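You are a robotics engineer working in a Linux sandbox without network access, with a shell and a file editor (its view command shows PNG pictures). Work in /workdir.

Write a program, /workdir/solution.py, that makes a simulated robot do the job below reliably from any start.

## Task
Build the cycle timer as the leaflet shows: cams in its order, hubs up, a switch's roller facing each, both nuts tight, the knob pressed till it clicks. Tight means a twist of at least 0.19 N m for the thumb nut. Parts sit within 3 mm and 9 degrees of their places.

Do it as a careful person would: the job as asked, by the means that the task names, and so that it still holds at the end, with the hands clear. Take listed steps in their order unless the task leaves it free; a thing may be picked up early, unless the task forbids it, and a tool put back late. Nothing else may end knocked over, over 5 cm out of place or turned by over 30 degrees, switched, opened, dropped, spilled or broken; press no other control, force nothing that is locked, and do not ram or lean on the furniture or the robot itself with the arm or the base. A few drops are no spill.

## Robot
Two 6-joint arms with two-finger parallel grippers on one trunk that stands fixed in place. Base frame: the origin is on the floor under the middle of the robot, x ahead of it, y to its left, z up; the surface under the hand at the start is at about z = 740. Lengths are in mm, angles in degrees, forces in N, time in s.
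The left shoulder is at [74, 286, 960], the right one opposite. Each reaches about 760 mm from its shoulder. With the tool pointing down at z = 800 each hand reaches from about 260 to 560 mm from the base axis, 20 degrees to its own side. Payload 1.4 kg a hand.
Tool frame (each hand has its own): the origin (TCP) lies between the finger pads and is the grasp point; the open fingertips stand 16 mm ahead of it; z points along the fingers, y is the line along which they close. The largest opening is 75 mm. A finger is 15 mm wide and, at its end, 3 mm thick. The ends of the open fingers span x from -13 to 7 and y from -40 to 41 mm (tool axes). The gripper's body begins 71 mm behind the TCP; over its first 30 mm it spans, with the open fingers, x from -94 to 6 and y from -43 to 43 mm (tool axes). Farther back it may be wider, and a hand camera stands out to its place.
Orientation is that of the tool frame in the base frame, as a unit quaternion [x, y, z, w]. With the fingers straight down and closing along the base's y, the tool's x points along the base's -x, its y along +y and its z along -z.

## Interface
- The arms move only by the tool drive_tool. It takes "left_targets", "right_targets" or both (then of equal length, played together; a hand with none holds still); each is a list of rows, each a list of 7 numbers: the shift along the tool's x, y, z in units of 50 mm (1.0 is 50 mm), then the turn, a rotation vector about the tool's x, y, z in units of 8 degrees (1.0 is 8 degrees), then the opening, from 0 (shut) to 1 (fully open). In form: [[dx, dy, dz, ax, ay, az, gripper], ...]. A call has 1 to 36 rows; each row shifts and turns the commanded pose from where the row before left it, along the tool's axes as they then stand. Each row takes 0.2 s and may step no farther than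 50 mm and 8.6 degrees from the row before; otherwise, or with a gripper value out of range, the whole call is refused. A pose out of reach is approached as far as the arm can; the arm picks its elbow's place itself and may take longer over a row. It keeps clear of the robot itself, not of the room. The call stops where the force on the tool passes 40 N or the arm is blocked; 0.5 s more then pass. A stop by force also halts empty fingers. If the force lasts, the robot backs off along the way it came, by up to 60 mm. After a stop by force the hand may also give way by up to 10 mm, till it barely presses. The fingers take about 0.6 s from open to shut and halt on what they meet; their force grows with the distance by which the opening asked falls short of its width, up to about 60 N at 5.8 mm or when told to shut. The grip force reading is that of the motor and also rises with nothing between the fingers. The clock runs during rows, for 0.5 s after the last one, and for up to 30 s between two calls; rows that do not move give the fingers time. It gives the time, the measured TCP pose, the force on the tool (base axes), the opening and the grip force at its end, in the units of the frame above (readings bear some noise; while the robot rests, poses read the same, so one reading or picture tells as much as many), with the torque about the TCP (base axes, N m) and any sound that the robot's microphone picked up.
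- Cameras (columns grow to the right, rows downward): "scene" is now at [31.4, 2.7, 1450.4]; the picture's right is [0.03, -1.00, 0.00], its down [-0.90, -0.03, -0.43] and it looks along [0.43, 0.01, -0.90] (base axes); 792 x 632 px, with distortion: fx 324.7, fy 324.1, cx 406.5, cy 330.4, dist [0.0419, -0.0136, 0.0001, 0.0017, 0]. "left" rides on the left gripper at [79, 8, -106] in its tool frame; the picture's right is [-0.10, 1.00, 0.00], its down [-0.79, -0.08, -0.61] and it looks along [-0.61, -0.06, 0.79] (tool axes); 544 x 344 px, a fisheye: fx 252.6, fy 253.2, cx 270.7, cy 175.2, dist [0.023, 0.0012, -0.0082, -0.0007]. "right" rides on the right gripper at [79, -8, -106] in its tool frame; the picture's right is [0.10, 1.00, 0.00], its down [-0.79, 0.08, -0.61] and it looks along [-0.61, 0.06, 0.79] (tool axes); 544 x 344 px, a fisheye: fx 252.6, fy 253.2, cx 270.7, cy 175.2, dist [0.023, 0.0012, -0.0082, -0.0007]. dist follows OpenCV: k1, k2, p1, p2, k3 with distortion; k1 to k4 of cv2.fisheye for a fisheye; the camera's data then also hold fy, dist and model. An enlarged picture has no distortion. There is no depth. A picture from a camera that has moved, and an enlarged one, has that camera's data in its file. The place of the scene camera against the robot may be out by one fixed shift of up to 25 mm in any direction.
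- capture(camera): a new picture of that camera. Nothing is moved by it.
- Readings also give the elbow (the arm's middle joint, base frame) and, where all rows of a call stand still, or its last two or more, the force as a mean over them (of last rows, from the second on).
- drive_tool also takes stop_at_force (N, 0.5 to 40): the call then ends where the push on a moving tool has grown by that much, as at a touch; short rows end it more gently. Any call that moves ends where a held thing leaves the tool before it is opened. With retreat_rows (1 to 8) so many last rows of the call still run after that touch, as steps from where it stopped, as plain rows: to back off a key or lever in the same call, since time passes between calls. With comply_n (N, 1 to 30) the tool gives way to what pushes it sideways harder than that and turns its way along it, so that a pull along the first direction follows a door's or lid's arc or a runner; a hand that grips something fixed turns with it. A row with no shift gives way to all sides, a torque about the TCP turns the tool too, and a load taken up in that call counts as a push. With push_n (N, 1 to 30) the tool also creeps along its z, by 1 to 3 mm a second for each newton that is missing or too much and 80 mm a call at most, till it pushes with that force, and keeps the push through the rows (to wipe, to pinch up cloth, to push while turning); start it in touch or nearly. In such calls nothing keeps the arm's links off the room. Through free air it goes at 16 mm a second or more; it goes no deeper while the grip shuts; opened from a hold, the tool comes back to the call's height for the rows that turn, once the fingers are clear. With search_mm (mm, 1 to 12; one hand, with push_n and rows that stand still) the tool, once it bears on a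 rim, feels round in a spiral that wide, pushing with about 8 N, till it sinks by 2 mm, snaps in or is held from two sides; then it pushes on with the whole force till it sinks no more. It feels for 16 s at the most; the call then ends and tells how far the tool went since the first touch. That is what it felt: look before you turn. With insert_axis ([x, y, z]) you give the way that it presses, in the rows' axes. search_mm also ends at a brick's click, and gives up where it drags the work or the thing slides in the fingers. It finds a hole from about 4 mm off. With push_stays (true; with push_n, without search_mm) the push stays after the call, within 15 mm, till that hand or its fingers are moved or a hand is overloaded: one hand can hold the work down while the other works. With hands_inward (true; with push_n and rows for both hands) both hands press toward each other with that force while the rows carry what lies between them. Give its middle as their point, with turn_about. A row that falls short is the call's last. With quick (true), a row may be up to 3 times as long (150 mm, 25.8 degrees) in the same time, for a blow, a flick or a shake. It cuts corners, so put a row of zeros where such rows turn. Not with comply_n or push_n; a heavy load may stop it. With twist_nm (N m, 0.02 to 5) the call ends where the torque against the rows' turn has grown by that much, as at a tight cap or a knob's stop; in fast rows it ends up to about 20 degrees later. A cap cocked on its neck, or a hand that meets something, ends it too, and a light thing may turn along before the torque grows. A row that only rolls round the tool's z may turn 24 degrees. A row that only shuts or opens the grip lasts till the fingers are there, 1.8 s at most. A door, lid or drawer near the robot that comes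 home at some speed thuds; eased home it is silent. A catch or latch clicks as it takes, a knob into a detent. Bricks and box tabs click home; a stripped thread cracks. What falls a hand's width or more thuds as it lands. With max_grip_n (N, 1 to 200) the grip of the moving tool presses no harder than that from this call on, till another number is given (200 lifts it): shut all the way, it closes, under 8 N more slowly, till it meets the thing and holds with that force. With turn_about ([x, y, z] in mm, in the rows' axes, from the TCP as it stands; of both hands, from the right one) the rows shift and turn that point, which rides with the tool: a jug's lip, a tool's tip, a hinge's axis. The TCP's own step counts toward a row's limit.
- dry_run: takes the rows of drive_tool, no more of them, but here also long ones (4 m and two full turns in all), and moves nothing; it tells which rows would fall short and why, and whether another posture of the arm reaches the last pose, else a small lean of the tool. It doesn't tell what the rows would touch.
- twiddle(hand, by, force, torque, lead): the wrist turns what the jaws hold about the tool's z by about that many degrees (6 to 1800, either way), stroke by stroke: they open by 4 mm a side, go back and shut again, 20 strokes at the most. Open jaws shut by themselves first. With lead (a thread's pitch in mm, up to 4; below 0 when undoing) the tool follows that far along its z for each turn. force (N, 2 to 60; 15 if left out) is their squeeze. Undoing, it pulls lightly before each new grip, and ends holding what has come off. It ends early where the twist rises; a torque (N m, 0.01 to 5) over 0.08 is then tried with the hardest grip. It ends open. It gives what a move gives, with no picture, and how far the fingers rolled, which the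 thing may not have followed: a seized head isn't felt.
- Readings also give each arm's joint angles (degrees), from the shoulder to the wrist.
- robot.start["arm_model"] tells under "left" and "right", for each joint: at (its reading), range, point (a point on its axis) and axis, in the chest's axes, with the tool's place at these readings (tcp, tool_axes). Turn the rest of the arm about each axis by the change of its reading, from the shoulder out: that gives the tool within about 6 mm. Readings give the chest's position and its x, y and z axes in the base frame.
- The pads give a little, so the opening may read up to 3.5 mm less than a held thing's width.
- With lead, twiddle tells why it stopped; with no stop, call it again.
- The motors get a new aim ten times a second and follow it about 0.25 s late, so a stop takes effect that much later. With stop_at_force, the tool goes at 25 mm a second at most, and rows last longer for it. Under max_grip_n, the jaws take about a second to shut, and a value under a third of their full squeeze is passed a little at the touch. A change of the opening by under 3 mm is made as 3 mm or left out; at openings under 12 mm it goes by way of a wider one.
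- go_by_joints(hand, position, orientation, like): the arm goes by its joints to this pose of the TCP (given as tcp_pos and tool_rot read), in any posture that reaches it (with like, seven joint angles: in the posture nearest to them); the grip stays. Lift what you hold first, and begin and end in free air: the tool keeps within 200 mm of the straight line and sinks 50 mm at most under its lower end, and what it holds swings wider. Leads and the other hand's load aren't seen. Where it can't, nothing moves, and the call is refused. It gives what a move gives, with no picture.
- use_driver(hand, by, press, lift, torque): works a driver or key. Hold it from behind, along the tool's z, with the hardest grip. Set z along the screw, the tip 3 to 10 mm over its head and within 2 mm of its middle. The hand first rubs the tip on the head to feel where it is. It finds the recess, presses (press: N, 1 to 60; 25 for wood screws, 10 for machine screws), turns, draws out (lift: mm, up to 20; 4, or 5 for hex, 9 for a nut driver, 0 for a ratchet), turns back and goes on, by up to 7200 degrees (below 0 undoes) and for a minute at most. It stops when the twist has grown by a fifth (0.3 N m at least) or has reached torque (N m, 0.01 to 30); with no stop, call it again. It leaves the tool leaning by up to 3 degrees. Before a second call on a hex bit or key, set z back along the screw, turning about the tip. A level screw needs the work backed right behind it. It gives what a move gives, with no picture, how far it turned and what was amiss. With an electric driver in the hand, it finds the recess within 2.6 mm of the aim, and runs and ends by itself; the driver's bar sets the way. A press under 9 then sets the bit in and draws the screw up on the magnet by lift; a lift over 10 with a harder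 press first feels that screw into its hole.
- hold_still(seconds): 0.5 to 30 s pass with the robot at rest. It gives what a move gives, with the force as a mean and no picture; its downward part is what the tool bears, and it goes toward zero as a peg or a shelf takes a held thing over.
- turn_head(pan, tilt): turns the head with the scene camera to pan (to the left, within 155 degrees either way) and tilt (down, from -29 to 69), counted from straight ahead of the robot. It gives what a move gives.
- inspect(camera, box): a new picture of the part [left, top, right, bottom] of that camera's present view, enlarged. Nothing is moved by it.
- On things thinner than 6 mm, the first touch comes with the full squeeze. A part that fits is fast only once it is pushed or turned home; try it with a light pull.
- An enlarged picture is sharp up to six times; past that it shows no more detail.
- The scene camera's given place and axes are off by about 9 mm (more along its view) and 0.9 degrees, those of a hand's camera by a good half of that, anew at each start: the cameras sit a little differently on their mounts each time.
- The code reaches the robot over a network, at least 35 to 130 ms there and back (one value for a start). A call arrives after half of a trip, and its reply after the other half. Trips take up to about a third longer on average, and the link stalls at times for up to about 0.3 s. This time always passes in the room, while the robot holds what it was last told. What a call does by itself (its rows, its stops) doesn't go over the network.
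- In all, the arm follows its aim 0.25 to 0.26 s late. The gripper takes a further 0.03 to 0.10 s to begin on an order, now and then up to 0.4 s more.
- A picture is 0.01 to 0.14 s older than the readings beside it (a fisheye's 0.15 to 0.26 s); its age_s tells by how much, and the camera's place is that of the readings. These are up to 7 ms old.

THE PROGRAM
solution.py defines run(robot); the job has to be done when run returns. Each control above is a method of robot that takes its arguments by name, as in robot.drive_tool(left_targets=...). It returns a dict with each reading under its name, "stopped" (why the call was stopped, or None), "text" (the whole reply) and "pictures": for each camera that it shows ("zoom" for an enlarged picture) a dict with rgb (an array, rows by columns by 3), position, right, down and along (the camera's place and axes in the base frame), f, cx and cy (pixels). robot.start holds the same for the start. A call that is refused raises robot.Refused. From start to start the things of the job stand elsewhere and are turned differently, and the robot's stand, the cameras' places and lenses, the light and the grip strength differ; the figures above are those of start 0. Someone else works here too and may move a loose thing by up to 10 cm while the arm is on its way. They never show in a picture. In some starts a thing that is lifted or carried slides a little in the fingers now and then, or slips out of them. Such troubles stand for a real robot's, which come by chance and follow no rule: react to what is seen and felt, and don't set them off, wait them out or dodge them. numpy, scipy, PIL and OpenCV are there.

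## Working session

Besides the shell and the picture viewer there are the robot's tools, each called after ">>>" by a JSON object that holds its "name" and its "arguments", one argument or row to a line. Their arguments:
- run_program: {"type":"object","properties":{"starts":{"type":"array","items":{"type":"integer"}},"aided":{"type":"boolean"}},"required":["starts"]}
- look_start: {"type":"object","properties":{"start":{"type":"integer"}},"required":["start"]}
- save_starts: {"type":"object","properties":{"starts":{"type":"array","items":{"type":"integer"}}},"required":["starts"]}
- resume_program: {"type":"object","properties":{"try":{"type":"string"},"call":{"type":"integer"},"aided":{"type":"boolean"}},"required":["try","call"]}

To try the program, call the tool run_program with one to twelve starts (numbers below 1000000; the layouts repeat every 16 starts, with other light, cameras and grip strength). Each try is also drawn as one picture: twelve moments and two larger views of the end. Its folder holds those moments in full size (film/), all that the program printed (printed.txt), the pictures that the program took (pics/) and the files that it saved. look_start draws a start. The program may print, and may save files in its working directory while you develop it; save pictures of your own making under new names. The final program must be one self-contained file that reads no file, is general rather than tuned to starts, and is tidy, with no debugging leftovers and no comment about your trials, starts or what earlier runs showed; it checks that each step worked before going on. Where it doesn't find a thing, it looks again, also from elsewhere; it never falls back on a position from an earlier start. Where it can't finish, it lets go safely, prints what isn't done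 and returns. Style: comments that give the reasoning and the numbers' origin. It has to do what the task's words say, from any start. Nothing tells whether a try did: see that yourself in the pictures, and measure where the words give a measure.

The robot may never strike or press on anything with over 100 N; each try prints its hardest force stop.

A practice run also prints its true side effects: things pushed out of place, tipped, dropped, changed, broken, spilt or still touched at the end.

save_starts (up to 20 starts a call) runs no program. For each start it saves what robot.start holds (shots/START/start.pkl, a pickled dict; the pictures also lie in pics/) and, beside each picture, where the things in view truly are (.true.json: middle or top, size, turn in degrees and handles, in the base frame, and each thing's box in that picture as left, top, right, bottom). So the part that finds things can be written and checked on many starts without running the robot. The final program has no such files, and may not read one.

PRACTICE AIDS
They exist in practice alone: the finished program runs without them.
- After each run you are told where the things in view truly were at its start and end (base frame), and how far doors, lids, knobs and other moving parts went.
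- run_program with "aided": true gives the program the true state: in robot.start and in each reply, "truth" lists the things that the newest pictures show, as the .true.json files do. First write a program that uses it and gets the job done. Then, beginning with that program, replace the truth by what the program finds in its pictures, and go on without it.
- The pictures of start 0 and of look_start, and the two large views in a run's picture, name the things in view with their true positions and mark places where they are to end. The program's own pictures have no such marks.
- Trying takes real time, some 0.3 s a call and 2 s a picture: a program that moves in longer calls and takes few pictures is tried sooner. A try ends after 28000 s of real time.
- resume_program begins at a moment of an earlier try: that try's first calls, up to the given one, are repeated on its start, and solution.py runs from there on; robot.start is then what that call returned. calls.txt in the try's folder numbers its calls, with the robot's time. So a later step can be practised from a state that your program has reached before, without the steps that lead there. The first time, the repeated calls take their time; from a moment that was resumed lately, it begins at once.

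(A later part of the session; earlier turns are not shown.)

```bash
cd /workdir; cat src/p5_plan.py
```

```text
# ---------------------------------------------------------------------------- planning

PAD = np.array([[-5.7, 0, 16], [7, 0, 16]])     # the ends of a fingertip, in tool axes
EYE = (79, 0, -106)                             # the camera, likewise
PLAY_AT_PICK, PLAY_AT_SEAT, PLAY_AT_NUT = 9., 4.5, 7.   # how far each finger stands off the part
HOVER = 30.
AJAR = 45       # the opening that lets the camera see what the shut fingertips are to touch
SLACK = 2.5     # in mm or degrees: what a plan keeps in hand for the errors of its doing


def pad_middle(height):
    """The middle of the pads, that far behind the fingertips; their back edge slants."""
    return np.array([.6 - .4 * (height - 3), 0, 16 - height])


def pad_contacts(outline, yaw, aside=0.):
    """Where two pads that close across the direction yaw meet the outline."""
    dense = Shape(0., .5)
    dense.edge(level(outline, 0), True)
    points = dense.points @ rz(yaw)
    points = points[abs(points[:, 0] - aside) < 6.3]
    return [points[sign * points[:, 1] > (sign * points[:, 1]).max() - .05].mean(0)[:2] for sign in (1, -1)]


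@lru_cache(maxsize=None)
def grasps_of(kind):
    """The ways to hold a kind: the tool's pose in its axes, the width held and a cost.

    Pitch (about the line along which the fingers close) leaves the pads flat on the part
    and lets the arm reach farther. Roll does that too, but lifts one pad off a thin part.
    """
    plate = kind.name == 'top plate'
    pitches = (0, 10, -10, 20, -20, 30, -28, 38) + (44, -33) * (kind is not kind.upright)
    # (roll, height of the fingertips over the part's underside); on its sticks the plate
    # lets the fingers go on past it.
    stances = [(roll, 0.) for roll in (0, 5, -5, 9, -9)]
    if plate:
        stances = [(0, 0.)] + [(roll, -3.5) for roll in (0, 5, -5, 9, -9, 14, -14)]
    grasps = []
    for yaw in range(0, 360, kind.grips_every):
        one, other = pad_contacts(kind.outline, yaw)
        width, middle = one[1] - other[1], (one[1] + other[1]) / 2
        # A pad that lands on the flank of a lobe would turn the cam as the fingers shut.
        skew = max(abs(a[0] - b[0]) + 4 * abs(a[1] - b[1] - width)
                   for a, b in (pad_contacts(kind.outline, yaw, aside) for aside in (-1.5, 0, 1.5)))
        for pitch, (roll, tips), along in product(pitches, stances, (0, 55, -55) if plate else (0,)):
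            R = pointing_down(yaw, pitch, roll)
            ends = np.vstack([PAD + (0, sign * width / 2, 0) for sign in (1, -1)]) @ R.T
            lowest = ends[:, 2].reshape(2, 2).min(1)
            z = tips - (lowest.max() if tips < 0 else lowest.min())
            T = pose(R, (*(rz(yaw) @ (along, middle, 0) - R @ pad_middle(kind.waist))[:2], z))
            cost = (min(skew, 10) * .4 + .12 * abs(pitch) + .004 * pitch ** 2 + .6 * abs(roll)
                    + .08 * abs(along))
            grasps.append(SimpleNamespace(T=T, width=width, cost=cost, yaw=yaw, tilt=(pitch, roll),
                                          tips=tips, along=along))
    return grasps


def tips_of(T, width):
    """The height of the lowest corner of the fingertips."""
    return min(apply(T, PAD + (0, sign * width / 2, 0))[:, 2].min() for sign in (1, -1))


def opening_for(width, play):
    return int(min(75, round(width + 2 * play)))


def gripping_points(width, play):
    """The hand both shut on the part and opened from it."""
    return hand_points(opening_for(width, 0), opening_for(width, play))


def reach_cost(world, side, T, rise, slack=0.):
    """For tool poses that are to be reached from rise above; infinite if out of reach."""
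    margin = np.minimum(joint_margin(world.joints(side, T)),
                        joint_margin(world.joints(side, shift(z=rise) @ T)) + 1)
    return np.where(margin < 3 - slack, np.inf, .08 * np.maximum(13 - margin, 0) ** 2)


def tight_cost(clearance, least, slack=0.):
    return np.inf if clearance < least - slack else .15 * max(least + 7 - clearance, 0) ** 2


def table_cost(obstacles, T, width):
    """For a tool pose that takes a part off the table or sets it down."""
    points = gripping_points(width, PLAY_AT_PICK)
    T = shift(z=max(0, obstacles.table - tips_of(T, width))) @ T
    if apply(T, points[points[:, 2] < -20])[:, 2].min() < obstacles.table + 8:
        return np.inf
    return tight_cost(min(obstacles.clearance(T, points),
                          obstacles.clearance(shift(z=HOVER) @ T, points) - 1), 2.)


def seat_cost(obstacles, T, width, may_stop_short, slack=0.):
    """For a tool pose that fits a part, and how far above its seat the part is let go.
    The shaft or a post can be in the hand's way; the part then slides the last bit."""
    points = gripping_points(width, PLAY_AT_SEAT)
    pads = points[:, 2] > 10        # these end beside the part, just above the one below
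    options = []
    for short in (1., 4., 7., 10., 13.) if may_stop_short else (1.,):
        at = shift(z=short) @ T
        clearance = min(obstacles.clearance(at, points[~pads]), obstacles.clearance(at, points[pads]) + 4)
        options.append((tight_cost(clearance, 2.5, slack) + .4 * short, short))
        if clearance > 9:
            break
    return min(options)


def seat_turns(kind):
    """The turns of a part that all leave it as the leaflet shows."""
    return np.arange(0, 360, kind.repeats or 15)


def fitting_costs(world, side, thing, seat, obstacles):
    """For each grasp, the cost of fitting the part from it with this arm."""
    grasps = grasps_of(thing.kind)
    tools = world.place(world.frame) @ seat.pose @ np.array([g.T for g in grasps])
    costs = reach_cost(world, side, tools, seat.rise)
    for i in np.flatnonzero(np.isfinite(costs)):
        if abs(grasps[i].tilt[1]) > (9 if thing.name == 'top plate' else 5) or grasps[i].along:
            costs[i] = np.inf
        else:
            costs[i] += seat_cost(obstacles, tools[i], grasps[i].width, seat.slides)[0]
    # Grasps that differ by a turn that the part does not show are as good as their best.
    keys, best = [(g.yaw % (thing.kind.repeats or 15), g.tilt, g.tips, g.along) for g in grasps], {}
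    for key, cost in zip(keys, costs):
        best[key] = min(cost, best.get(key, np.inf))
    # A tilted grasp costs again here, as the fit is harder to see and to feel.
    return np.array([best[key] + grasp.cost for key, grasp in zip(keys, grasps)])


def blind_cost(obstacles, T, target):
    """For a tool pose from which the robot's platform or the leaflet may hide the target."""
    sight = np.linspace(apply(T, EYE), target, 12)
    return tight_cost(obstacles.distances(sight, slice(2)).min(), 4.)


def taking_costs(world, side, thing, obstacles):
    """A part that lies on something is best gripped with the fingertips past it. If they
    cannot go past, they may come down on what it lies on."""
    grasps, raised = grasps_of(thing.kind), thing.rest > 0
    tools = world.place(thing) @ np.array([shift(z=3 * (raised and g.tips == 0)) @ g.T for g in grasps])
    costs = reach_cost(world, side, tools, HOVER)
    costs += [g.cost + (30 * raised if g.tips == 0 else 0 if raised else np.inf) for g in grasps]
    for i in np.flatnonzero(np.isfinite(costs)):
        costs[i] += table_cost(obstacles, tools[i], grasps[i].width)
        costs[i] += blind_cost(obstacles, shift(z=HOVER) @ tools[i], tools[i][:3, 3])
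    return costs


def tipping(kind, held):
    """How to let a fallen part go so that it falls on toward upright: a cost, and its pose
    over the table. The more the hand is pitched, the sooner its body meets the table, and
    the farther the part has to drop."""
    part, hand = apply(held @ kind.lie, kind.upright.shape.points), hand_points(0)
    margins = np.where(hand[:, 2] < -20, 10, .5)
    options = [(np.inf, None)]
    for pitch in range(-84, 85, 3):
        R = pointing_down(0, pitch)
        tilt, drop = tilt_of(pose(R) @ held @ kind.lie), (margins - hand @ R[2]).max() + (part @ R[2]).min()
        if tilt < kind.balance:
            height = max(drop, 0) - (part @ R[2]).min()
            options.append((2 * max(drop, 0) + .2 * tilt, pose(R, (0, 0, height)) @ held))
    return min(options, key=lambda option: option[0])


@lru_cache(maxsize=None)
def tipping_costs(kind):
    return np.array([np.inf if g.tilt[1] else tipping(kind, inv(g.T))[0] for g in grasps_of(kind)])


def free_spots(world, kind, obstacles):
    """Places to set a part down, with their cost. The table's rim is not known, but it
    lies outside the hull of the places where things were found."""
    spots = level(np.mgrid[190:700:15, -450:600:15].reshape(2, -1).T, world.table + 4)
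    spots = spots[world.beyond(spots[:, :2]) < 10]
    room = obstacles.distances(spots).min(0) - min(kind.radius, 30)
    return spots[room > 14, :2], .006 * np.maximum(55 - room[room > 14], 0) ** 2


def nearest_spot(world, arm):
    """A pose at which the arm can be rid of its load as it holds it. A fallen part is tipped
    toward upright if that can be done, and is given room to topple, well inside the table."""
    kind, obstacles = arm.load.kind, world.obstacles()
    xy, crowding = free_spots(world, kind, obstacles)
    stance = None if kind is kind.upright else tipping(kind, arm.held)[1]
    if stance is None:
        stance = pose()
    else:
        crowding = 4 * crowding + .15 * np.maximum(world.beyond(xy) + 70, 0)
    places = np.array([pose(rz(yaw), (*p, world.table)) for p in xy for yaw in range(0, 360, 20)]) @ stance
    tools = places @ inv(arm.held)
    costs = np.repeat(crowding, 18) + reach_cost(world, arm.side, tools, HOVER)
    costs += .02 * norm(places[:, :2, 3] - arm.tool[:2, 3], axis=1)
    for k in np.argsort(costs)[:np.isfinite(costs).sum()]:
        if (table_cost(obstacles, tools[k], arm.read('width')) < 3
                and obstacles.clearance(places[k], part_points(kind)) > 10):
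            return places[k]
    raise Trouble(f'there is no room to set the {kind.name} down')


def plan_relay(world, thing, takes, fits, obstacles):
    """The cheapest way by a spot on the table: (cost, arm, grasp, the part's pose there)."""
    kind, grasps = thing.kind, grasps_of(thing.kind)
    tools = np.array([g.T for g in grasps])
    xy, crowding = free_spots(world, kind, obstacles)
    if not len(xy):
        return None
    places = np.array([pose(rz(yaw), (*p, world.table)) for p in xy for yaw in range(0, 360, 20)])
    legs = []
    for costs in (takes, fits):
        ranked = sorted((cost, side, i) for side in costs for i, cost in enumerate(costs[side])
                        if np.isfinite(cost) and (costs is takes or grasps[i].tips >= 0))
        # The best of each tilt come first, so that a far spot is not ruled out for want of pitch.
        firsts = list({(side, grasps[i].tilt): (cost, side, i) for cost, side, i in ranked[::-1]}.values())
        chosen = list(dict.fromkeys(ranked[:6] + sorted(firsts)[:10]))
        if not chosen:
            return None
        table = np.array([cost + reach_cost(world, side, places @ tools[i], HOVER) for cost, side, i in chosen])
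        legs.append((chosen, table))
    totals = legs[0][1].min(0) + legs[1][1].min(0) + np.repeat(crowding, 18)
    totals += .004 * norm(places[:, :2, 3] - world.place(world.frame)[:2, 3], axis=1)
    points, best = part_points(kind), None
    for tried, k in enumerate(np.argsort(totals)):
        if not np.isfinite(totals[k]) or (best and (totals[k] > best[0] or tried > 150)):
            break
        total = totals[k] + tight_cost(obstacles.clearance(places[k], points), 8.)
        picks = []
        for chosen, table in legs:
            extra = [(table[j, k] - table[:, k].min()
                      + table_cost(obstacles, places[k] @ tools[chosen[j][2]], grasps[chosen[j][2]].width), j)
                     for j in np.argsort(table[:, k])[:3] if np.isfinite(total + table[j, k])]
            cost, j = min(extra, default=(np.inf, 0))
            total += cost
            picks.append(chosen[j])
        if np.isfinite(total) and (not best or total < best[0]):
            best = total, picks[0][1], grasps[picks[0][2]], places[k]
    return best


def plan(world, thing, seat):
    """The next leg of a part's way to its seat: (cost, arm, grasp, spot). The spot is None
    where the part goes straight to its seat or, if it has fallen over, is tipped back at once.
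    Gives None if no arm can take it."""
    obstacles, kind, grasps = world.obstacles(without=thing), thing.kind, grasps_of(thing.kind)
    fits = {side: fitting_costs(world, side, thing, seat, obstacles) if kind is kind.upright else tipping_costs(kind)
            for side in SIDE}
    takes = {side: taking_costs(world, side, thing, obstacles) for side in SIDE}
    options = []
    for side in SIDE:
        costs = takes[side] + fits[side]
        options.append((costs.min(), side, grasps[np.argmin(costs)], None))
    relay_cost = 9.         # what a second grasp is worth against a cramped or tilted one
    floor = min(c.min() for c in takes.values()) + min(c.min() for c in fits.values())
    if min(option[0] for option in options) > floor + relay_cost:
        relay = plan_relay(world, thing, takes, fits, obstacles)
        if relay:
            options.append((relay[0] + relay_cost, *relay[1:]))
    best = min(options, key=lambda option: option[0])
    return best if np.isfinite(best[0]) else None


def plan_dragging(world, thing, inward=0.):
    """For a part that no hand can take where it lies. A hand that only has to touch it can
    lean much farther. Gives (arm, the tool's pose in the part's axes with the lowest corner
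    of the shut fingertips on its middle, the way to a better place). There the corner hooks
    into a disc's hole; only if that is too far is the disc touched by so much farther inward."""
    kind, obstacles, here = thing.kind, world.obstacles(without=thing), world.place(thing)
    corners = np.vstack([PAD + (0, y, 0) for y in (-2, 2)])
    leans = list(product((10, -10, 20, -20, 30, -28, 36, 41), (0, 15, -15, 30, -30, 42, -42, 50, -50)))
    homeward = min((apply(inv(here), arm_base(side))[:2] for side in SIDE), key=norm)
    top = np.r_[inward * homeward / norm(homeward), kind.height]
    touches, leaning = [], []
    for yaw, lean in product(range(0, 360, 15), leans):
        R = pointing_down(yaw, *lean)
        tips = corners @ R.T
        touches.append(pose(R, top - tips[tips[:, 2] < tips[:, 2].min() + .1].mean(0)))
        leaning.append(.002 * (lean[0] ** 2 + 2 * lean[1] ** 2))
    tools = here @ np.array(touches)
    xy, crowding = free_spots(world, kind, obstacles)
    lengths = norm(xy - here[:2, 3], axis=1)
    stretch = np.min([norm(xy - arm_base(side)[:2], axis=1) for side in SIDE], axis=0)
    costs = crowding + .03 * lengths + .1 * (np.maximum(stretch - 470, 0) + np.maximum(280 - xy[:, 0], 0))
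    room = min(6., obstacles.clearance(here, part_points(kind)) - 1)
    for k in (k for k in np.argsort(costs) if 25 < lengths[k] < 220):
        way = xy[k] - here[:2, 3]
        steps = [shift(*share * way) for share in np.linspace(0, 1, int(lengths[k] / 12) + 2)]
        if any(obstacles.clearance(step @ here, part_points(kind)) < room for step in steps):
            continue
        options = []
        for side in SIDE:
            reaches = np.max([reach_cost(world, side, step @ tools, HOVER, 1.) for step in steps], axis=0)
            options += [(cost, side, i) for i, cost in enumerate(reaches + leaning) if np.isfinite(cost)]
        for _, side, i in sorted(options):
            above, shut = shift(z=HOVER) @ tools[i], hand_points(0)
            if (apply(tools[i], shut[shut[:, 2] < -20])[:, 2].min() > world.table + 12
                    and np.isfinite(blind_cost(obstacles, above, tools[i][:3, 3]))
                    and obstacles.clearance(above, hand_points(0, AJAR)) > 3
                    and all(obstacles.clearance(step @ tools[i], shut) > 3 for step in steps)):
                return side, touches[i], way
    return plan_dragging(world, thing, .6 * kind.radius) if kind.disc and not inward else None


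def plan_turning(world, nut):
    """How to turn a nut that sits on its stud: (arm, the tool's pose in the nut's axes at
    yaw 0, the yaws at which a stroke begins and ends). Clockwise from above tightens.

    Pitched by some 12 degrees, the wrist stands right over the nut, so that a stroke is the
    wrist's work alone; more pitch reaches farther.
    """
    obstacles, axis, options = world.obstacles(without=nut), world.place(nut), []
    points, yaws = gripping_points(2 * nut.kind.radius, PLAY_AT_NUT), np.arange(0, 720, 5.)
    for side, pitch in product(SIDE, (12, 20, 28, 4)):
        R = pointing_down(0, pitch)
        grip = pose(R, (0, 0, nut.kind.waist) - R @ pad_middle(8.))
        tools = np.array([axis @ pose(rz(yaw)) @ grip for yaw in yaws[:72]])
        free = np.isfinite(reach_cost(world, side, tools, 15.))
        for i in np.flatnonzero(free):
            free[i] = obstacles.clearance(tools[i], points[points[:, 2] < 5]) > 4
        ends = np.flatnonzero(~np.tile(free, 2))        # twice round, for runs that pass yaw 0
        k = np.argmax(np.diff(ends))
        first, last = yaws[ends[k + 1] - 1], yaws[ends[k] + 1]
        options.append((first - last - 2 * abs(pitch - 12), side, grip, first, last))
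    _, side, grip, first, last = max(options, key=lambda option: option[0])
    if first - last < 30:
        raise Trouble('a thumb nut is out of reach for turning')
    return side, grip, first, last


def plan_pressing(world, knob):
    """The arm and the tool's pose for pressing the knob with the shut fingertips. Pitched
    by 10 degrees, the wrist stands over the fingertips and has nothing to bear."""
    obstacles, options = world.obstacles(without=knob), []
    top = world.place(knob) @ shift(z=knob.kind.height)
    for side, pitch in product(SIDE, (10, 18, 26, 2)):
        turns = [pointing_down(yaw, pitch) for yaw in range(0, 360, 10)]
        tools = np.array([top @ pose(R, -R @ PAD[1]) for R in turns])     # the tips' lower edge
        costs = reach_cost(world, side, tools, 20.) + .4 * abs(pitch - 10)
        costs += .05 * np.nan_to_num(abs(world.joints(side, tools)[:, 5]))
        options += [(cost, side, T) for cost, T in zip(costs, tools) if np.isfinite(cost)]
    for _, side, T in sorted(options, key=lambda option: option[0]):
        if obstacles.clearance(T, hand_points(0)) > 5:
            return side, T
    raise Trouble('the knob is out of reach for pressing')


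def seats_in_order(cams):
    """The leaflet's steps as (kind's name, seat). A seat has the part's pose in the frame's
    axes, the height at which it meets the tips that it goes over, where those are, and the
    depth past which it is surely on them."""
    def seat(x, z, entry, holes, slides=True, sure=3.5):
        return SimpleNamespace(pose=shift(x, 0, z), entry=entry, rise=entry - z + 18, sure=sure,
                               holes=np.array(holes, float), slides=slides, thing=None)

    def on_shaft(z, slides=True):
        return seat(SHAFT_X, z, SHAFT_TOP, [[0, 0, 0]], slides)

    def on_pins(z):
        return seat(PINS_X, z, PINS_TOP, [[0, -PINS_Y, 0], [0, PINS_Y, 0]], sure=5.5)
    steps = [('spacer', on_pins(0)), ('ratchet wheel', on_shaft(0))]
    for layer, cam in enumerate(cams):
        steps += [('switch', on_pins(8 + layer * LAYER)), (cam, on_shaft(8 + layer * LAYER))]
    steps.append(('top plate', seat(0, POSTS_TOP, SHAFT_TOP, [[x, 0, 0] for x in (-POSTS_X, SHAFT_X, POSTS_X)])))
    steps += [('thumb nut', seat(x, POSTS_TOP + 3, STUDS_TOP, [[0, 0, 0]], False)) for x in (POSTS_X, -POSTS_X)]
    return steps + [('dial', on_shaft(POSTS_TOP + 3)), ('knob', on_shaft(POSTS_TOP + 11, False))]
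```

```bash
cd /workdir; cat src/p7_eyes.py
```

```text
# ---------------------------------------------------------------------------- finding things

def corners_of(thing, grow=0.):
    """Points that span the thing in a picture, in its own axes."""
    kind = thing.kind
    rim = kind.outline * (1 + grow / norm(kind.outline, axis=1)[:, None])
    top = rim * (.85, .1) if kind.name == 'frame' else rim
    return np.vstack([level(rim, 0), level(top, kind.height)])


class Eyes:
    """Keeps the map true with the head's and the hands' cameras."""
    # Patches of the table for the head camera; together they span what the arms can reach.
    PATCHES, PATCH_HALF = [(x, y) for x in (310, 630) for y in (-285, 85, 455)], 210.

    def __init__(self, link, world, arms):
        self.link, self.world, self.arms = link, world, arms

    def ready(self, side):
        """The arm, with the other one out of its way and its readings' errors known."""
        arm = self.arms[side]
        for other in self.arms.values():
            if other is not arm:
                other.park()
        if not arm.calibrated:
            self.calibrate(arm)
        return arm

    # The head camera.

    def head_picture(self, points=None):
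        """The whole view, or an enlarged one of the points."""
        if points is None:
            self.wide = View(self.link.call('capture', camera='scene')['pictures']['scene'], 'scene')
            return self.wide
        uv = self.wide.pixels(apply(inv(self.world.camera(self.wide)), points))
        size = self.wide.rgb.shape[1::-1]
        box = np.r_[np.clip(uv.min(0), 0, size), np.clip(uv.max(0), 0, size)].astype(int).tolist()
        return View(self.link.call('inspect', camera='scene', box=box)['pictures']['zoom'], 'scene')

    def sight_platform(self):
        """The robot's own platform shows how the head camera sits."""
        view = self.head_picture()
        fit = spot_platform(view, self.world.camera(view))
        if fit.score > .4:
            self.world.learn(view, self.world.platform, fit)

    def read_leaflet(self):
        """Maps the leaflet and gives the cams' names from the bottom up."""
        world, shape = self.world, leaflet_shape()
        for glance in (None, (12, 52), (-12, 52), (0, 64)):
            if glance:
                self.link.call('turn_head', pan=glance[0], tilt=glance[1])
            wide = self.head_picture()
            fit = spot_leaflet(wide, world.camera(wide), world.table)
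            if fit.score < .55:
                continue
            board = world.camera(wide) @ fit.T
            view = self.head_picture(apply(board, level(rect(-240, 240, -10, 330), 0)))
            fit = fit_shape(shape, inv(world.camera(view)) @ board, view, (), (5, 5, 8, 1, 1, 1), 4.)
            dbg_fit('leaflet', view, shape, fit)  # DEV
            order = read_cam_order(view, fit.T)
            if order:
                world.put(world.leaflet, world.camera(view) @ fit.T)
                world.learn(view, world.leaflet, fit)
                return order
        raise Trouble('the leaflet could not be read')

    def missing(self):
        loads = [arm.load for arm in self.arms.values()]
        return [thing for thing in self.world.things
                if not thing.mapped and thing.seat is None and thing not in loads]

    def is_ruled_out(self, kind, T):
        """Whether a part at T would hang in the air, or lie where the map already has one."""
        world = self.world
        for thing in world.things:
            if thing.mapped or thing.seat is not None:
                x, y, z = apply(inv(world.place(thing)) @ T, (0, 0, kind.height / 2))
                over = (abs(thing.kind.outline).max(0) + 4 > (abs(x), abs(y))).all()
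                if thing is world.frame:
                    if over != (T[2, 3] > world.table + 22) and not (kind.rest and not over):
                        return True
                elif over and (-np.inf if thing.mapped else -4) < z < thing.kind.height + 4:
                    return True
        return False

    def spot(self, view, centre, half, screens=()):
        """What a view of a patch shows of the missing kinds, as (merit, view, kind, fit)."""
        world, camera = self.world, self.world.camera(view)
        leaflet, sought = inv(camera) @ world.place(world.leaflet), []
        for thing in self.missing():
            if thing.has_fallen:
                rests = {0., thing.kind.rest}
                if abs(world.place(world.frame)[:2, 3] - centre).max() < half + 40:
                    rests |= {BASE_HEIGHT, BASE_HEIGHT + (POSTS_TOP + 3) * (world.frame.kind is CLOSED_FRAME)}
                sought += product(thing.kind.upright.lies, rests, [True])
            else:
                sought.append((thing.kind, thing.rest, False))
        found = spot_parts(view, inv(camera) @ shift(*centre, world.table), half, dict.fromkeys(sought), screens,
                           lambda kind, T: behind_leaflet(T[:3, 3], leaflet) or self.is_ruled_out(kind, camera @ T))
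        return [(merit, view, kind, fit) for merit, kind, fit in found]

    def enter(self, found):
        """Maps the missing things at their best sightings."""
        world = self.world
        for merit, view, kind, fit in sorted(found, key=lambda sighting: -sighting[0]):
            T = world.camera(view) @ fit.T
            thing = next((thing for thing in self.missing() if thing.may_be(kind, T)), None)
            if thing and merit > .42 and not self.is_ruled_out(kind, T):
                dbg_fit('spot ' + kind.name, view, kind.shape, fit, (), merit, T[:3, 3], yaw_of(T), 'lie %.0f' % tilt_of(kind.lie))  # DEV
                world.put(thing, T)
                if thing.has_fallen:
                    world.lay(thing, kind, view, fit)
                elif not world.learn(view, thing, fit):
                    thing.mapped = False
                    continue
                thing.turn_is_sure, thing.last_seen = not (kind.disc or thing.has_fallen), None
                world.found_at.append(world.place(thing)[:2, 3])
                if kind.rest and thing is not world.frame and not world.sticks:
                    world.sticks = [world.place(thing) @ shift(x, 0, -kind.rest) for x in (-36, 36)]

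    def survey(self):
        """Looks for the missing things with the head camera."""
        for arm in self.arms.values():
            arm.park()
        self.head_picture()
        found = []
        for x, y in self.PATCHES:
            view = self.head_picture(level(rect(x - 190, x + 200, y - 215, y + 215), self.world.table))
            found += self.spot(view, (x, y), self.PATCH_HALF)
        # A sighting at the rim of its picture is a poor one; the frame gets a picture of its own.
        frames = [sighting for sighting in found if sighting[2].name == 'frame']
        if frames:
            _, view, _, fit = max(frames, key=lambda sighting: sighting[0])
            self.find_frame(self.world.camera(view) @ fit.T, 15.)
        self.enter(found)
        dbg('survey: missing', [thing.name for thing in self.missing()])  # DEV

    def find_frame(self, T, radius):
        """Maps the frame, which stands within radius of T, with the head camera."""
        world, frame = self.world, self.world.frame
        view = self.head_picture(apply(T, corners_of(frame, 35 + radius)))
        fit = recognise(frame.kind, inv(world.camera(view)) @ T, view, radius, 180.)
        dbg_fit('find frame', view, frame.kind.shape, fit)  # DEV
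        if fit.score > frame.kind.least_score:
            world.put(frame, world.camera(view) @ fit.T)
            frame.turn_is_sure = world.learn(view, frame, fit)
            world.found_at += list(apply(world.place(frame), level(frame.kind.outline, 0))[:, :2])

    # The hands' cameras.

    def viewpoint(self, side, point, distance, roll=0., without=None):
        """Joints for a look at the point from about that far, with the last joint near roll."""
        world, options = self.world, []
        for yaw, pitch, lean, slant, farther in product(range(-180, 180, 15), (-20, 0, 15, 30), (-20, 0, 20),
                                                        (12, 25), (0, 60, 130)):
            R = pointing_down(yaw, pitch, lean)
            ray = R @ ry(-slant)[:, 2]
            eye = point - (distance + farther) * ray
            options.append((.1 * deg(np.arccos(-ray[2])) + .04 * farther + .05 * np.hypot(pitch, lean),
                            eye, pose(R, eye - R @ world.mounts[side][:3, 3])))
        costs, eyes, tools = map(np.array, zip(*options))
        qs = world.joints(side, tools)
        costs = costs + reach_cost(world, side, tools, 0) + .06 * np.nan_to_num(abs(qs[:, 5] - roll))
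        obstacles, screens = world.obstacles(), world.obstacles(without=without)
        for k in np.argsort(costs)[:np.isfinite(costs).sum()]:
            sight = np.linspace(eyes[k], point, 20)[:-2]
            if (tools[k][2, 3] > world.table + 80 and obstacles.clearance(tools[k], hand_points(75)) >= 30
                    and (without is world.frame or screens.distances(sight).min() > 4)):
                return qs[k]
        return None

    def overlook(self, thing, roll=0., distance=230.):
        """Brings the nearer hand that can to where it sees a thing on the frame."""
        point = self.world.place(thing)[:3, 3]
        for side in sorted(SIDE, key=lambda side: norm((point - arm_base(side))[:2])):
            if self.viewpoint(side, point, distance, roll, self.world.frame) is not None:
                arm = self.ready(side)
                arm.opening = 75.
                arm.travel(self.viewpoint(side, point, distance, roll, self.world.frame))
                return arm
        raise Trouble(f'no hand can look at the {thing.name}')

    def screens(self, view, thing=None):
        """What may hide the thing: the fingers, their load and the things about it."""
        world, arm = self.world, self.arms[view.camera]
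        back, hand = inv(world.camera(view)), inv(world.mounts[arm.side])
        screens = [(fingers_shape(round(view.width)), hand, 1.5)]
        if arm.load and thing is not arm.load:
            screens.append((arm.load.kind.shape, hand @ arm.held, 1.5))
        if thing and thing is not arm.load:
            here = world.place(thing)[:3, 3]
            screens += [(other.kind.shape, back @ world.place(other), 1.) for other in world.things
                        if other is not thing and (other.mapped or other.seat is not None)
                        and norm(world.place(other)[:3, 3] - here) < 130 + other.kind.radius
                        and not (thing.kind is CLOSED_FRAME and other.name == 'top plate')]
        return screens

    def measure(self, arm, thing, view=None):
        """Where the arm sees a mapped thing, or None if it is not there. The pose is in the
        terms of this arm's model here and now, so it holds more finely than the map."""
        world, kind = self.world, thing.kind
        view = view or arm.look(apply(world.place(thing), corners_of(thing, 14 if arm.looks > 1 else 45)))
        expected, spread = world.expect(view, thing)
        screens = self.screens(view, thing)
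        leeway = np.r_[5, 5, 2 * spread[2] + 1, 2 * spread[3:5] + .3, 6]
        turn = np.clip(3 * spread[5], 6, 180) if thing.turn_is_sure else 180.
        for radius, turn in ((np.clip(3 * spread[:2].max(), 6, 50), turn), (25 + kind.radius / 2, 180.)):
            fit = recognise(kind, expected, view, radius, turn, screens, leeway)
            if thing is world.frame or .25 < fit.score < .7:
                fit = polish(kind.shape, fit, expected, view, screens, leeway)
            if kind.key and turn <= 90:
                fit = right_way_round(kind, fit, view, screens, leeway, .12)
            misfit = colour_misfit(kind, fit.T, view) if thing is not world.frame else 0.
            dbg_fit('measure ' + thing.name, view, kind.shape, fit, screens, 'misfit', misfit, 'spread', spread)  # DEV
            if fit.score < kind.least_score or misfit > 2.:
                continue
            if not (thing.turn_is_sure and world.learn(view, thing, fit)):
                world.put(thing, world.camera(view) @ fit.T)
                if not world.learn(view, thing, fit):
                    continue
            thing.turn_is_sure = True
            arm.looks += 1
            return world.camera(view) @ fit.T
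        return None

    def measure_fallen(self, arm, thing):
        """The same for a part that has fallen; it also finds which way up that lies."""
        world = self.world
        view = arm.look(apply(world.place(thing), corners_of(thing, 20)))
        expected, screens = inv(world.camera(view)) @ world.place(thing), self.screens(view, thing)
        sightings = []
        for kind in thing.kind.upright.lies:
            fit = recognise_fallen(kind, expected, view, 18., screens)
            sightings.append((fit.score, kind, fit))
            dbg_fit('fallen %s %.0f' % (kind.name, tilt_of(kind.lie)), view, kind.shape, fit, screens, untwist(inv(expected) @ fit.T))  # DEV
        _, kind, fit = max(sightings, key=lambda sighting: sighting[0])
        if fit.score < kind.least_score or colour_misfit(kind, fit.T, view) > 2.:
            return None
        world.lay(thing, kind, view, fit)
        return world.place(thing)

    def measure_load(self, arm, just_taken=False):
        """Finds how the part lies in the fingers now."""
        kind, mount = arm.load.kind, self.world.mounts[arm.side]
        if arm.has_lost_load():
            raise Trouble(f'the {kind.name} slipped out of the fingers')
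        view = arm.look(apply(arm.tool @ arm.held, corners_of(arm.load, 10)))
        expected, screens, leeway = inv(mount) @ arm.held, self.screens(view, arm.load), (3, 3, 2, 3, 3, 4)
        fit = fit_shape(kind.shape, expected, view, screens, leeway, 1.5)
        # A disc turns only by rolling between the fingers; its hole tells more than the clutter
        # behind it only if there is reason to ask.
        rolled = kind.disc and (just_taken or norm((fit.T - expected)[:3, 3]) > 1.2)
        if rolled or fit.score < .7:
            fit = max(fit, recognise(kind, expected, view, 8., 16., screens, leeway), key=lambda f: f.score)
        if fit.score < .7:
            fit = polish(kind.shape, fit, expected, view, screens, leeway)
        if fit.score < .5:
            fit = nudge(kind.shape, fit, view, screens, (3, 3, 10, 3, 3, 4), (1.2, 1.2, 1.5, 4, 4, 3))
        dbg_fit('load ' + kind.name, view, kind.shape, fit, screens, untwist(inv(expected) @ fit.T))  # DEV
        if fit.score < kind.least_score:
            raise Trouble(f'the {kind.name} is not seen in the fingers')
        arm.held = mount @ fit.T

    def calibrate(self, arm):
        """Looks at the frame and at parts with the wrist turned three ways, which tells the
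        joints' offsets apart."""
        world = self.world

        def face(thing, distance, roll):
            q = self.viewpoint(arm.side, world.place(thing)[:3, 3], distance, roll, thing)
            if q is not None:
                arm.travel(q)
            return q is not None
        if not any(face(world.frame, 340, roll) and self.find_bearings(arm) for roll in (0, -45, 45, -90)):
            raise Trouble(f'the {arm.side} hand\'s camera did not find its bearings')
        near = sorted((thing for thing in world.things if thing.mapped and thing is not world.frame
                       and thing.kind.repeats and not thing.kind.disc),
                      key=lambda thing: abs(norm((world.place(thing)[:3, 3] - arm_base(arm.side))[:2]) - 400))
        for thing, distance, roll in zip([world.frame] + near, (300, 260, 230), (70, -70, 0)):
            if face(thing, distance, roll):
                self.measure(arm, thing)
        arm.calibrated = True

    def find_bearings(self, arm):
        """An arm's first look is at the frame, which nothing else resembles."""
        world, frame = self.world, self.world.frame
        if not arm.find_mount():
            return False
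        view = arm.look(apply(world.place(frame), corners_of(frame, 55)))
        fit = recognise_blindly(frame.kind, world.expect(view, frame)[0], view, self.screens(view, frame))
        dbg_fit('measure frame', view, frame.kind.shape, fit)  # DEV
        return fit.score > .55 and world.learn(view, frame, fit)

    def scan(self, centre, sides=tuple(SIDE)):
        """Looks for the missing things on one patch, with the nearer hand that can."""
        point = np.r_[centre, self.world.table]
        for side in sorted(sides, key=lambda side: norm((point - arm_base(side))[:2])):
            if self.viewpoint(side, point, 320) is not None:
                arm = self.ready(side)
                q = self.viewpoint(side, point, 320)
                if q is not None:
                    arm.opening = 75.
                    arm.travel(q)
                    view = arm.look(point + level(arc(150, count=12), 0))
                    self.enter(self.spot(view, centre, 130., self.screens(view)))
                    return

    def search(self, wanted, near=None):
        """Scans the table by hand till wanted() holds. With no pose to begin near, what lies
        under the robot's platform or behind its arms comes first, since the head cannot see it."""
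        patches = [(x, y) for x in (220, 70, 400, 580) for y in range(660, -661, -165)
                   if x > 100 or abs(y) > PLATFORM_HALF[1]]
        if near is not None:
            patches.sort(key=lambda patch: norm(patch - near[:2, 3]))
        for patch in patches:
            if not wanted() and norm(np.array(self.world.found_at) - patch, axis=1).min() < 190:
                self.scan(patch)

    def find(self, thing):
        """Maps a missing thing: where it was, then from the head, then by hand all over."""
        def found():
            return thing.mapped
        if thing.last_seen is not None:
            self.scan(thing.last_seen[:2, 3])
        if not found():
            self.survey()
        self.search(found, thing.last_seen)
        if not found():
            thing.not_at = []
            raise Trouble(f'the {thing.name} was not found')
```

```bash
cd /workdir; for s in 3 5 6 7; do echo "=== $s"; grep -E "UPSET|JUDGED|RECOVER|put down| plan | grip |TROUBLE|STOPPED|drag " runs/025_start$s/dbg.txt | cut -c1-190 | head -48; done
```

```text
=== 3
 100  169.2 UPSET white cam
 100  169.2 plan white cam left cost 128.3 210 (0, 0) [523.85 484.34] [340.  90.]
 109  189.2 grip 42.80 44.07 55.30
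 111  190.6 put down white cam [340.    90.   737.51] tilt 180 [-29.  36. 113.  31.  -1. -84.]
 116  202.5 plan white cam left cost 128.3 90 (0, 0) [340.24  90.2 ] [340.  90.]
 123  215.5 grip 35.90 37.24 54.80
 125  216.8 put down white cam [340.    90.   737.74] tilt 180 [-40.  42. 101.  37.  -1.  25.]
 130  224.7 plan white cam left cost 128.3 90 (0, 0) [339.88  88.88] [340.  90.]
 137  234.2 grip 35.90 37.24 54.70
 139  235.6 put down white cam [340.    90.   738.18] tilt 180 [-40.  42. 101.  37.  -1.  25.]
 144  243.4 plan white cam left cost 128.3 90 (0, 0) [340.73  88.92] [340.  90.]
 151  253.1 grip 35.90 37.24 54.80
 153  254.5 put down white cam [340.   90.  738.3] tilt 180 [-40.  41. 102.  37.  -1.  25.]
 158  262.4 plan white cam left cost 128.3 90 (0, 0) [340.38  89.98] [340.  90.]
 165  272.4 grip 35.90 37.24 54.70
 167  273.7 put down white cam [340.    90.   738.27] tilt 180 [-40.  41. 102.  37.  -1.  25.]
 172  281.8 plan white cam left cost 128.3 90 (0, 0) [341.16  88.88] [340.  90.]
 179  291.8 grip 35.90 37.24 55.00
 181  293.2 put down white cam [340.    90.   738.25] tilt 180 [-40.  41. 102.  36.  -1.  25.]
 186  301.2 plan white cam left cost 128.3 90 (0, 0) [339.77  90.18] [340.  90.]
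 193  311.2 grip 35.90 37.24 55.40
 195  312.6 put down white cam [340.    90.   738.17] tilt 180 [-40.  41. 102.  37.  -1.  25.]
 200  320.5 plan white cam left cost 128.3 90 (0, 0) [339.8   89.48] [340.  90.]
 207  330.6 grip 35.90 37.24 55.30
 209  332.0 put down white cam [340.    90.   738.14] tilt 180 [-40.  42. 102.  37.  -1.  25.]
 214  340.0 plan white cam left cost 128.3 90 (0, 0) [340.15  88.71] [340.  90.]
 221  349.5 grip 35.90 37.24 54.80
 223  350.8 put down white cam [340.    90.   738.12] tilt 180 [-44.  35. 114.  31.  -0.  81.]
 228  360.3 plan white cam left cost 128.3 270 (0, 0) [339.65  90.11] [340.  90.]
 235  373.9 grip 35.90 37.24 54.80
 237  375.3 put down white cam [340.    90.   738.11] tilt 180 [-40.  42. 101.  38.  -1.  25.]
 242  385.9 plan white cam left cost 128.3 270 (0, 0) [340.83  90.44] [340.  90.]
 249  395.8 grip 35.90 37.24 54.50
 251  397.3 put down white cam [340.    90.   738.01] tilt 180 [-30.  38. 109.  33.  -1. -65.]
 256  407.6 plan white cam left cost 128.3 270 (0, 0) [340.06  89.73] [340.  90.]
 263  417.1 grip 35.90 37.24 54.90
 265  418.6 put down white cam [340.    90.   738.05] tilt 180 [-42.  40. 105.  35.  -1.  44.]
 270  429.7 TROUBLE the white cam could not be picked up 
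 278  439.5 RECOVER white cam
 278  439.5 plan white cam left cost 0.5 30 (0, 0) [340.78  88.46] None
 285  452.5 grip 42.20 44.07 55.80
 287  453.8 RECOVERED white cam
 287  453.8 put down white cam [340.    90.   737.97] tilt 0 [ -29.   33.  118.   28.   -1. -104.]
 292  463.0 UPSET thumb nut
 292  463.0 plan thumb nut left cost 30.2 0 (0, 0) [332.38 -44.17] [460.  30.]
 299  474.7 grip 23.70 24.53 55.00
 301  476.2 put down thumb nut [460.    30.   737.97] tilt 180 [-30.  63.  60.  57.  -0. -74.]
 306  484.9 plan thumb nut left cost 30.2 180 (0, 0) [460.6   29.94] [460.  30.]
=== 5
  13    7.1 UPSET white cam
  13    7.1 plan white cam left cost 132.1 135 (44, 0) [658.02 389.3 ] None
  26   58.0 plan white cam left cost 132.7 60 (44, 0) [663.05 384.51] None
  33   69.6 grip 39.30 40.67 54.70
  35   71.0 put down white cam [531.2  344.05 815.48] tilt 67 [ 29.  62.  88.  31. -68. -95.]
  40   83.8 RECOVER white cam
  43   89.3 plan white cam left cost 129.8 270 (0, 0) [499.51 418.55] [475. 315.]
  46   95.0 JUDGED white cam lie 180 rest 0 lean 0 [500. 419.] TRUTH [([494.0, 418.0, 745.0], 180)]
  50  103.3 grip 36.10 37.24 54.80
  52  104.8 put down white cam [475.   315.   737.98] tilt 180 [  6.  52.  83.  47.   0. -45.]
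  57  116.3 plan white cam left cost 129.8 270 (0, 0) [475.78 315.84] [475. 315.]
  60  118.8 JUDGED white cam lie 180 rest 0 lean 0 [476. 316.] TRUTH [([470.0, 319.0, 745.0], 180)]
  64  127.1 grip 35.90 37.24 54.80
  66  128.6 put down white cam [475.   315.   737.98] tilt 180 [  6.  53.  81.  49.   1. -46.]
  71  136.8 plan white cam left cost 129.8 270 (0, 0) [474.6  315.22] [475. 315.]
  74  139.3 JUDGED white cam lie 180 rest 0 lean 0 [475. 315.] TRUTH [([468.0, 319.0, 745.0], 180)]
  78  147.6 grip 36.10 37.24 54.90
  80  149.1 put down white cam [475.   315.   737.98] tilt 180 [ 1. 55. 76. 51.  0. 10.]
  85  158.7 plan white cam left cost 129.8 270 (0, 0) [475.23 315.61] [475. 315.]
  88  161.2 JUDGED white cam lie 180 rest 0 lean 0 [475. 316.] TRUTH []
  92  169.2 grip 35.90 37.24 54.80
  94  170.6 put down white cam [475.   315.   737.98] tilt 180 [ 1. 55. 77. 50.  0. 10.]
  99  178.5 plan white cam left cost 129.8 270 (0, 0) [475.89 314.51] [475. 315.]
 102  181.0 JUDGED white cam lie 180 rest 0 lean 0 [476. 315.] TRUTH [([471.0, 313.0, 745.0], 180)]
 106  188.8 grip 35.90 37.24 54.50
 108  190.3 put down white cam [475.   315.   737.98] tilt 180 [ 1. 55. 76. 51.  0. 10.]
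 113  198.7 plan white cam left cost 129.8 270 (0, 0) [476.59 314.47] [475. 315.]
 116  201.2 JUDGED white cam lie 180 rest 0 lean 0 [477. 314.] TRUTH [([471.0, 314.0, 745.0], 180)]
 120  209.5 grip 35.90 37.24 54.60
 122  210.9 put down white cam [475.   315.   737.98] tilt 180 [ 1. 55. 77. 50. -0. 10.]
 127  219.0 plan white cam left cost 129.8 270 (0, 0) [475.79 314.49] [475. 315.]
 130  221.6 JUDGED white cam lie 180 rest 0 lean 0 [476. 314.] TRUTH [([470.0, 313.0, 745.0], 180)]
 134  229.4 grip 35.90 37.24 55.10
 136  230.8 put down white cam [475.   315.   737.98] tilt 180 [ 1. 55. 77. 51.  0. 10.]
 141  239.1 plan white cam left cost 129.8 270 (0, 0) [474.94 314.61] [475. 315.]
 144  241.6 JUDGED white cam lie 180 rest 0 lean 0 [475. 315.] TRUTH [([470.0, 313.0, 745.0], 180)]
 148  249.4 grip 35.90 37.24 55.10
 150  250.9 put down white cam [475.   315.   737.98] tilt 180 [ 1. 55. 77. 50.  0. 10.]
 155  259.1 plan white cam left cost 129.8 270 (0, 0) [476.19 314.6 ] [475. 315.]
 158  261.6 JUDGED white cam lie 180 rest 0 lean 0 [476. 315.] TRUTH [([471.0, 313.0, 745.0], 180)]
 162  269.9 grip 35.90 37.24 55.10
 164  271.4 put down white cam [475.   315.   737.98] tilt 180 [ 1. 55. 77. 51.  0. 10.]
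 169  279.7 plan white cam left cost 129.8 270 (0, 0) [474.26 314.62] [475. 315.]
 172  282.2 JUDGED white cam lie 180 rest 0 lean 0 [474. 315.] TRUTH [([469.0, 313.0, 745.0], 180)]
 176  290.0 grip 35.90 37.24 55.00
 178  291.5 put down white cam [475.   315.   737.98] tilt 180 [ 1. 54. 77. 50.  0. 10.]
 183  299.5 plan white cam left cost 129.8 270 (0, 0) [476.24 314.67] [475. 315.]
 186  302.1 JUDGED white cam lie 180 rest 0 lean 0 [476. 315.] TRUTH [([471.0, 313.0, 745.0], 180)]
=== 6
  13    7.6 UPSET white cam
  13    7.6 plan white cam left cost 128.3 90 (0, 0) [476.39 390.38] [265.  60.]
  26   56.7 plan white cam left cost 128.3 90 (0, 0) [472.33 387.44] [265.  60.]
  33   68.7 grip 35.90 37.24 54.70
  35   70.0 put down white cam [265.    60.   738.23] tilt 180 [-54.  37. 110.  33.   3.  20.]
  40   81.6 plan white cam right cost 128.3 270 (0, 0) [264.1   59.71] [265.  60.]
  55  112.8 plan white cam right cost 128.3 270 (0, 0) [261.49  61.12] [265.  45.]
  62  125.2 grip 36.00 37.24 55.10
  64  126.5 put down white cam [265.    45.   738.99] tilt 180 [ 65.  49.  86.  44.   0. -41.]
  69  134.3 plan white cam right cost 128.3 270 (0, 0) [263.96  45.7 ] [265.  45.]
  76  144.2 grip 36.00 37.24 54.60
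  78  145.8 put down white cam [265.    45.   739.31] tilt 180 [ 64.  49.  87.  44.   0. -40.]
  83  153.7 plan white cam right cost 128.3 270 (0, 0) [265.95  45.92] [265.  45.]
  90  164.1 grip 35.90 37.24 54.80
  92  165.7 put down white cam [265.    45.   739.61] tilt 180 [ 64.  49.  87.  43.   0. -40.]
  97  173.6 plan white cam right cost 128.3 270 (0, 0) [266.06  45.54] [265.  60.]
 104  184.1 grip 36.00 37.24 55.20
 106  185.7 put down white cam [265.    60.   739.73] tilt 180 [ 65.  52.  82.  46.   1. -40.]
 111  193.6 plan white cam right cost 128.3 270 (0, 0) [265.09  60.83] [265.  60.]
 118  203.7 grip 36.00 37.24 54.60
 120  205.3 put down white cam [265.    60.   739.81] tilt 180 [ 63.  54.  78.  48.   1. -22.]
 125  213.4 plan white cam right cost 128.3 270 (0, 0) [265.27  60.96] [265.  60.]
 132  223.9 grip 35.90 37.24 55.00
 134  225.5 put down white cam [265.   60.  739.8] tilt 180 [ 63.  54.  78.  48.   1. -21.]
 139  233.4 plan white cam right cost 128.3 270 (0, 0) [265.33  61.05] [265.  60.]
 146  243.4 grip 36.00 37.24 55.00
 148  245.0 put down white cam [265.    60.   739.77] tilt 180 [ 63.  53.  79.  46.   2. -22.]
 153  252.9 plan white cam right cost 128.3 270 (0, 0) [265.15  60.97] [265.  60.]
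 160  262.7 grip 36.00 37.24 55.20
 162  264.1 put down white cam [265.    60.   739.73] tilt 180 [ 63.  52.  80.  46.   2. -22.]
 167  272.0 plan white cam right cost 128.3 270 (0, 0) [265.37  61.  ] [265.  60.]
 174  281.9 grip 35.90 37.24 54.80
 176  283.3 put down white cam [265.    60.   739.75] tilt 180 [ 63.  53.  80.  46.   2. -22.]
 181  291.0 TROUBLE the white cam could not be picked up 
 183  292.7 RECOVER white cam
 183  292.7 plan white cam left cost 0.4 90 (0, 0) [264.99  60.6 ] None
 192  314.4 grip 36.00 37.24 55.10
 194  315.8 RECOVERED white cam
 194  315.8 put down white cam [265.  60. 740.] tilt 0 [-43.  29. 124.  26.   3. -89.]
 199  327.0 UPSET knob
 199  327.0 plan knob left cost 31.5 0 (38, 0) [621.14 408.03] None
 206  340.5 grip 24.60 25.33 55.40
 208  342.0 put down knob [522.92 390.01 752.32] tilt 106 [-9. 57. 86. 35. 39. 96.]
 216  358.2 UPSET again 90.00
 216  358.2 plan knob left cost 12.4 180 (0, 0) [524.69 381.93] [475. 210.]
 219  362.4 JUDGED knob lie 90 rest 0 lean 0 [525. 382.] TRUTH []
 223  369.2 grip 24.60 25.29 55.40
 225  370.8 put down knob [475.   210.   740.18] tilt 90 [  -8.   45.   95.   39.    2. -104.]
=== 7
  13    7.5 UPSET white cam
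  13    7.5 plan white cam left cost 128.2 90 (0, 0) [442.45  39.04] [295. 195.]
  26   59.3 plan white cam left cost 128.2 90 (0, 0) [440.01  37.76] [295. 195.]
  33   71.9 grip 36.00 37.24 47.30
  35   73.3 put down white cam [295.   195.   738.33] tilt 180 [-37.  20. 142.  16.   3.  98.]
  40   86.8 plan white cam left cost 128.2 270 (0, 0) [291.04 198.2 ] [295. 195.]
  47  101.7 grip 36.00 37.24 47.30
  49  103.1 put down white cam [295.   195.   738.35] tilt 180 [-15.  22. 138.  19.   1. -80.]
  54  111.9 plan white cam left cost 128.2 270 (0, 0) [294.41 195.66] [295. 195.]
  61  122.3 grip 36.00 37.24 47.60
  63  123.7 put down white cam [295.   195.   738.54] tilt 180 [-15.  21. 139.  19.   1. -80.]
  68  132.1 plan white cam left cost 128.2 270 (0, 0) [294.11 195.2 ] [295. 195.]
  75  142.4 grip 36.00 37.24 47.40
  77  143.8 put down white cam [295.   195.   738.53] tilt 180 [-15.  21. 139.  19.   1. -81.]
  82  152.2 plan white cam left cost 128.2 270 (0, 0) [293.24 195.44] [295. 195.]
  89  162.8 grip 36.00 37.24 46.80
  91  164.4 put down white cam [295.   195.   738.46] tilt 180 [-15.  21. 139.  19.   1. -80.]
  96  172.8 plan white cam left cost 128.2 270 (0, 0) [293.66 194.97] [295. 195.]
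 103  183.4 grip 36.00 37.24 47.60
 105  184.9 put down white cam [295.   195.   738.44] tilt 180 [-16.  24. 135.  20.   1. -62.]
 110  194.2 plan white cam left cost 128.2 270 (0, 0) [295.56 195.78] [295. 195.]
 117  204.9 grip 35.90 37.24 47.40
 119  206.4 put down white cam [295.   195.   738.38] tilt 180 [-15.  22. 138.  19.   1. -80.]
 124  215.6 plan white cam left cost 128.2 270 (0, 0) [294.37 195.81] [295. 195.]
 131  225.8 grip 36.00 37.24 47.50
 133  227.2 put down white cam [295.   195.   738.35] tilt 180 [-15.  21. 138.  19.   1. -80.]
 138  235.6 plan white cam left cost 128.2 270 (0, 0) [294.46 195.28] [295. 195.]
 145  246.2 grip 36.00 37.24 46.90
 147  247.8 put down white cam [295.   195.   738.24] tilt 180 [-15.  21. 139.  19.   1. -80.]
 152  256.2 plan white cam left cost 128.2 270 (0, 0) [293.18 195.05] [295. 195.]
 159  266.5 grip 36.00 37.24 46.40
 161  268.1 put down white cam [295.   195.   738.24] tilt 180 [-16.  24. 135.  21.   1. -61.]
 166  277.3 plan white cam left cost 128.2 270 (0, 0) [294.48 195.67] [295. 195.]
 173  287.7 grip 36.00 37.24 47.20
 175  289.1 put down white cam [295.   195.   738.23] tilt 180 [-16.  24. 135.  21.   1. -61.]
 180  297.5 TROUBLE the white cam could not be picked up 
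 188  308.0 RECOVER white cam
 188  308.0 plan white cam left cost 0.4 90 (0, 0) [293.38 194.97] None
 195  322.0 STOPPED drive_tool stopped in row 1 (left hand): the force on the tool passed its limit at 40 N (the readings are from after the stop); the commanded pose is now the measured one
 195  322.0 TROUBLE the left arm was stopped: stopped in row 1 (left hand): the force on the tool passed its limit at 40 N (the readings are from after the stop); the commanded pose is now t
    dbg('TROUBLE', t, '' if isinstance(t, Trouble) else traceback.format_exc()[-500:]); dbg_checkpoint(self, '_%d' % DBG.n); self.recover(seat)
```

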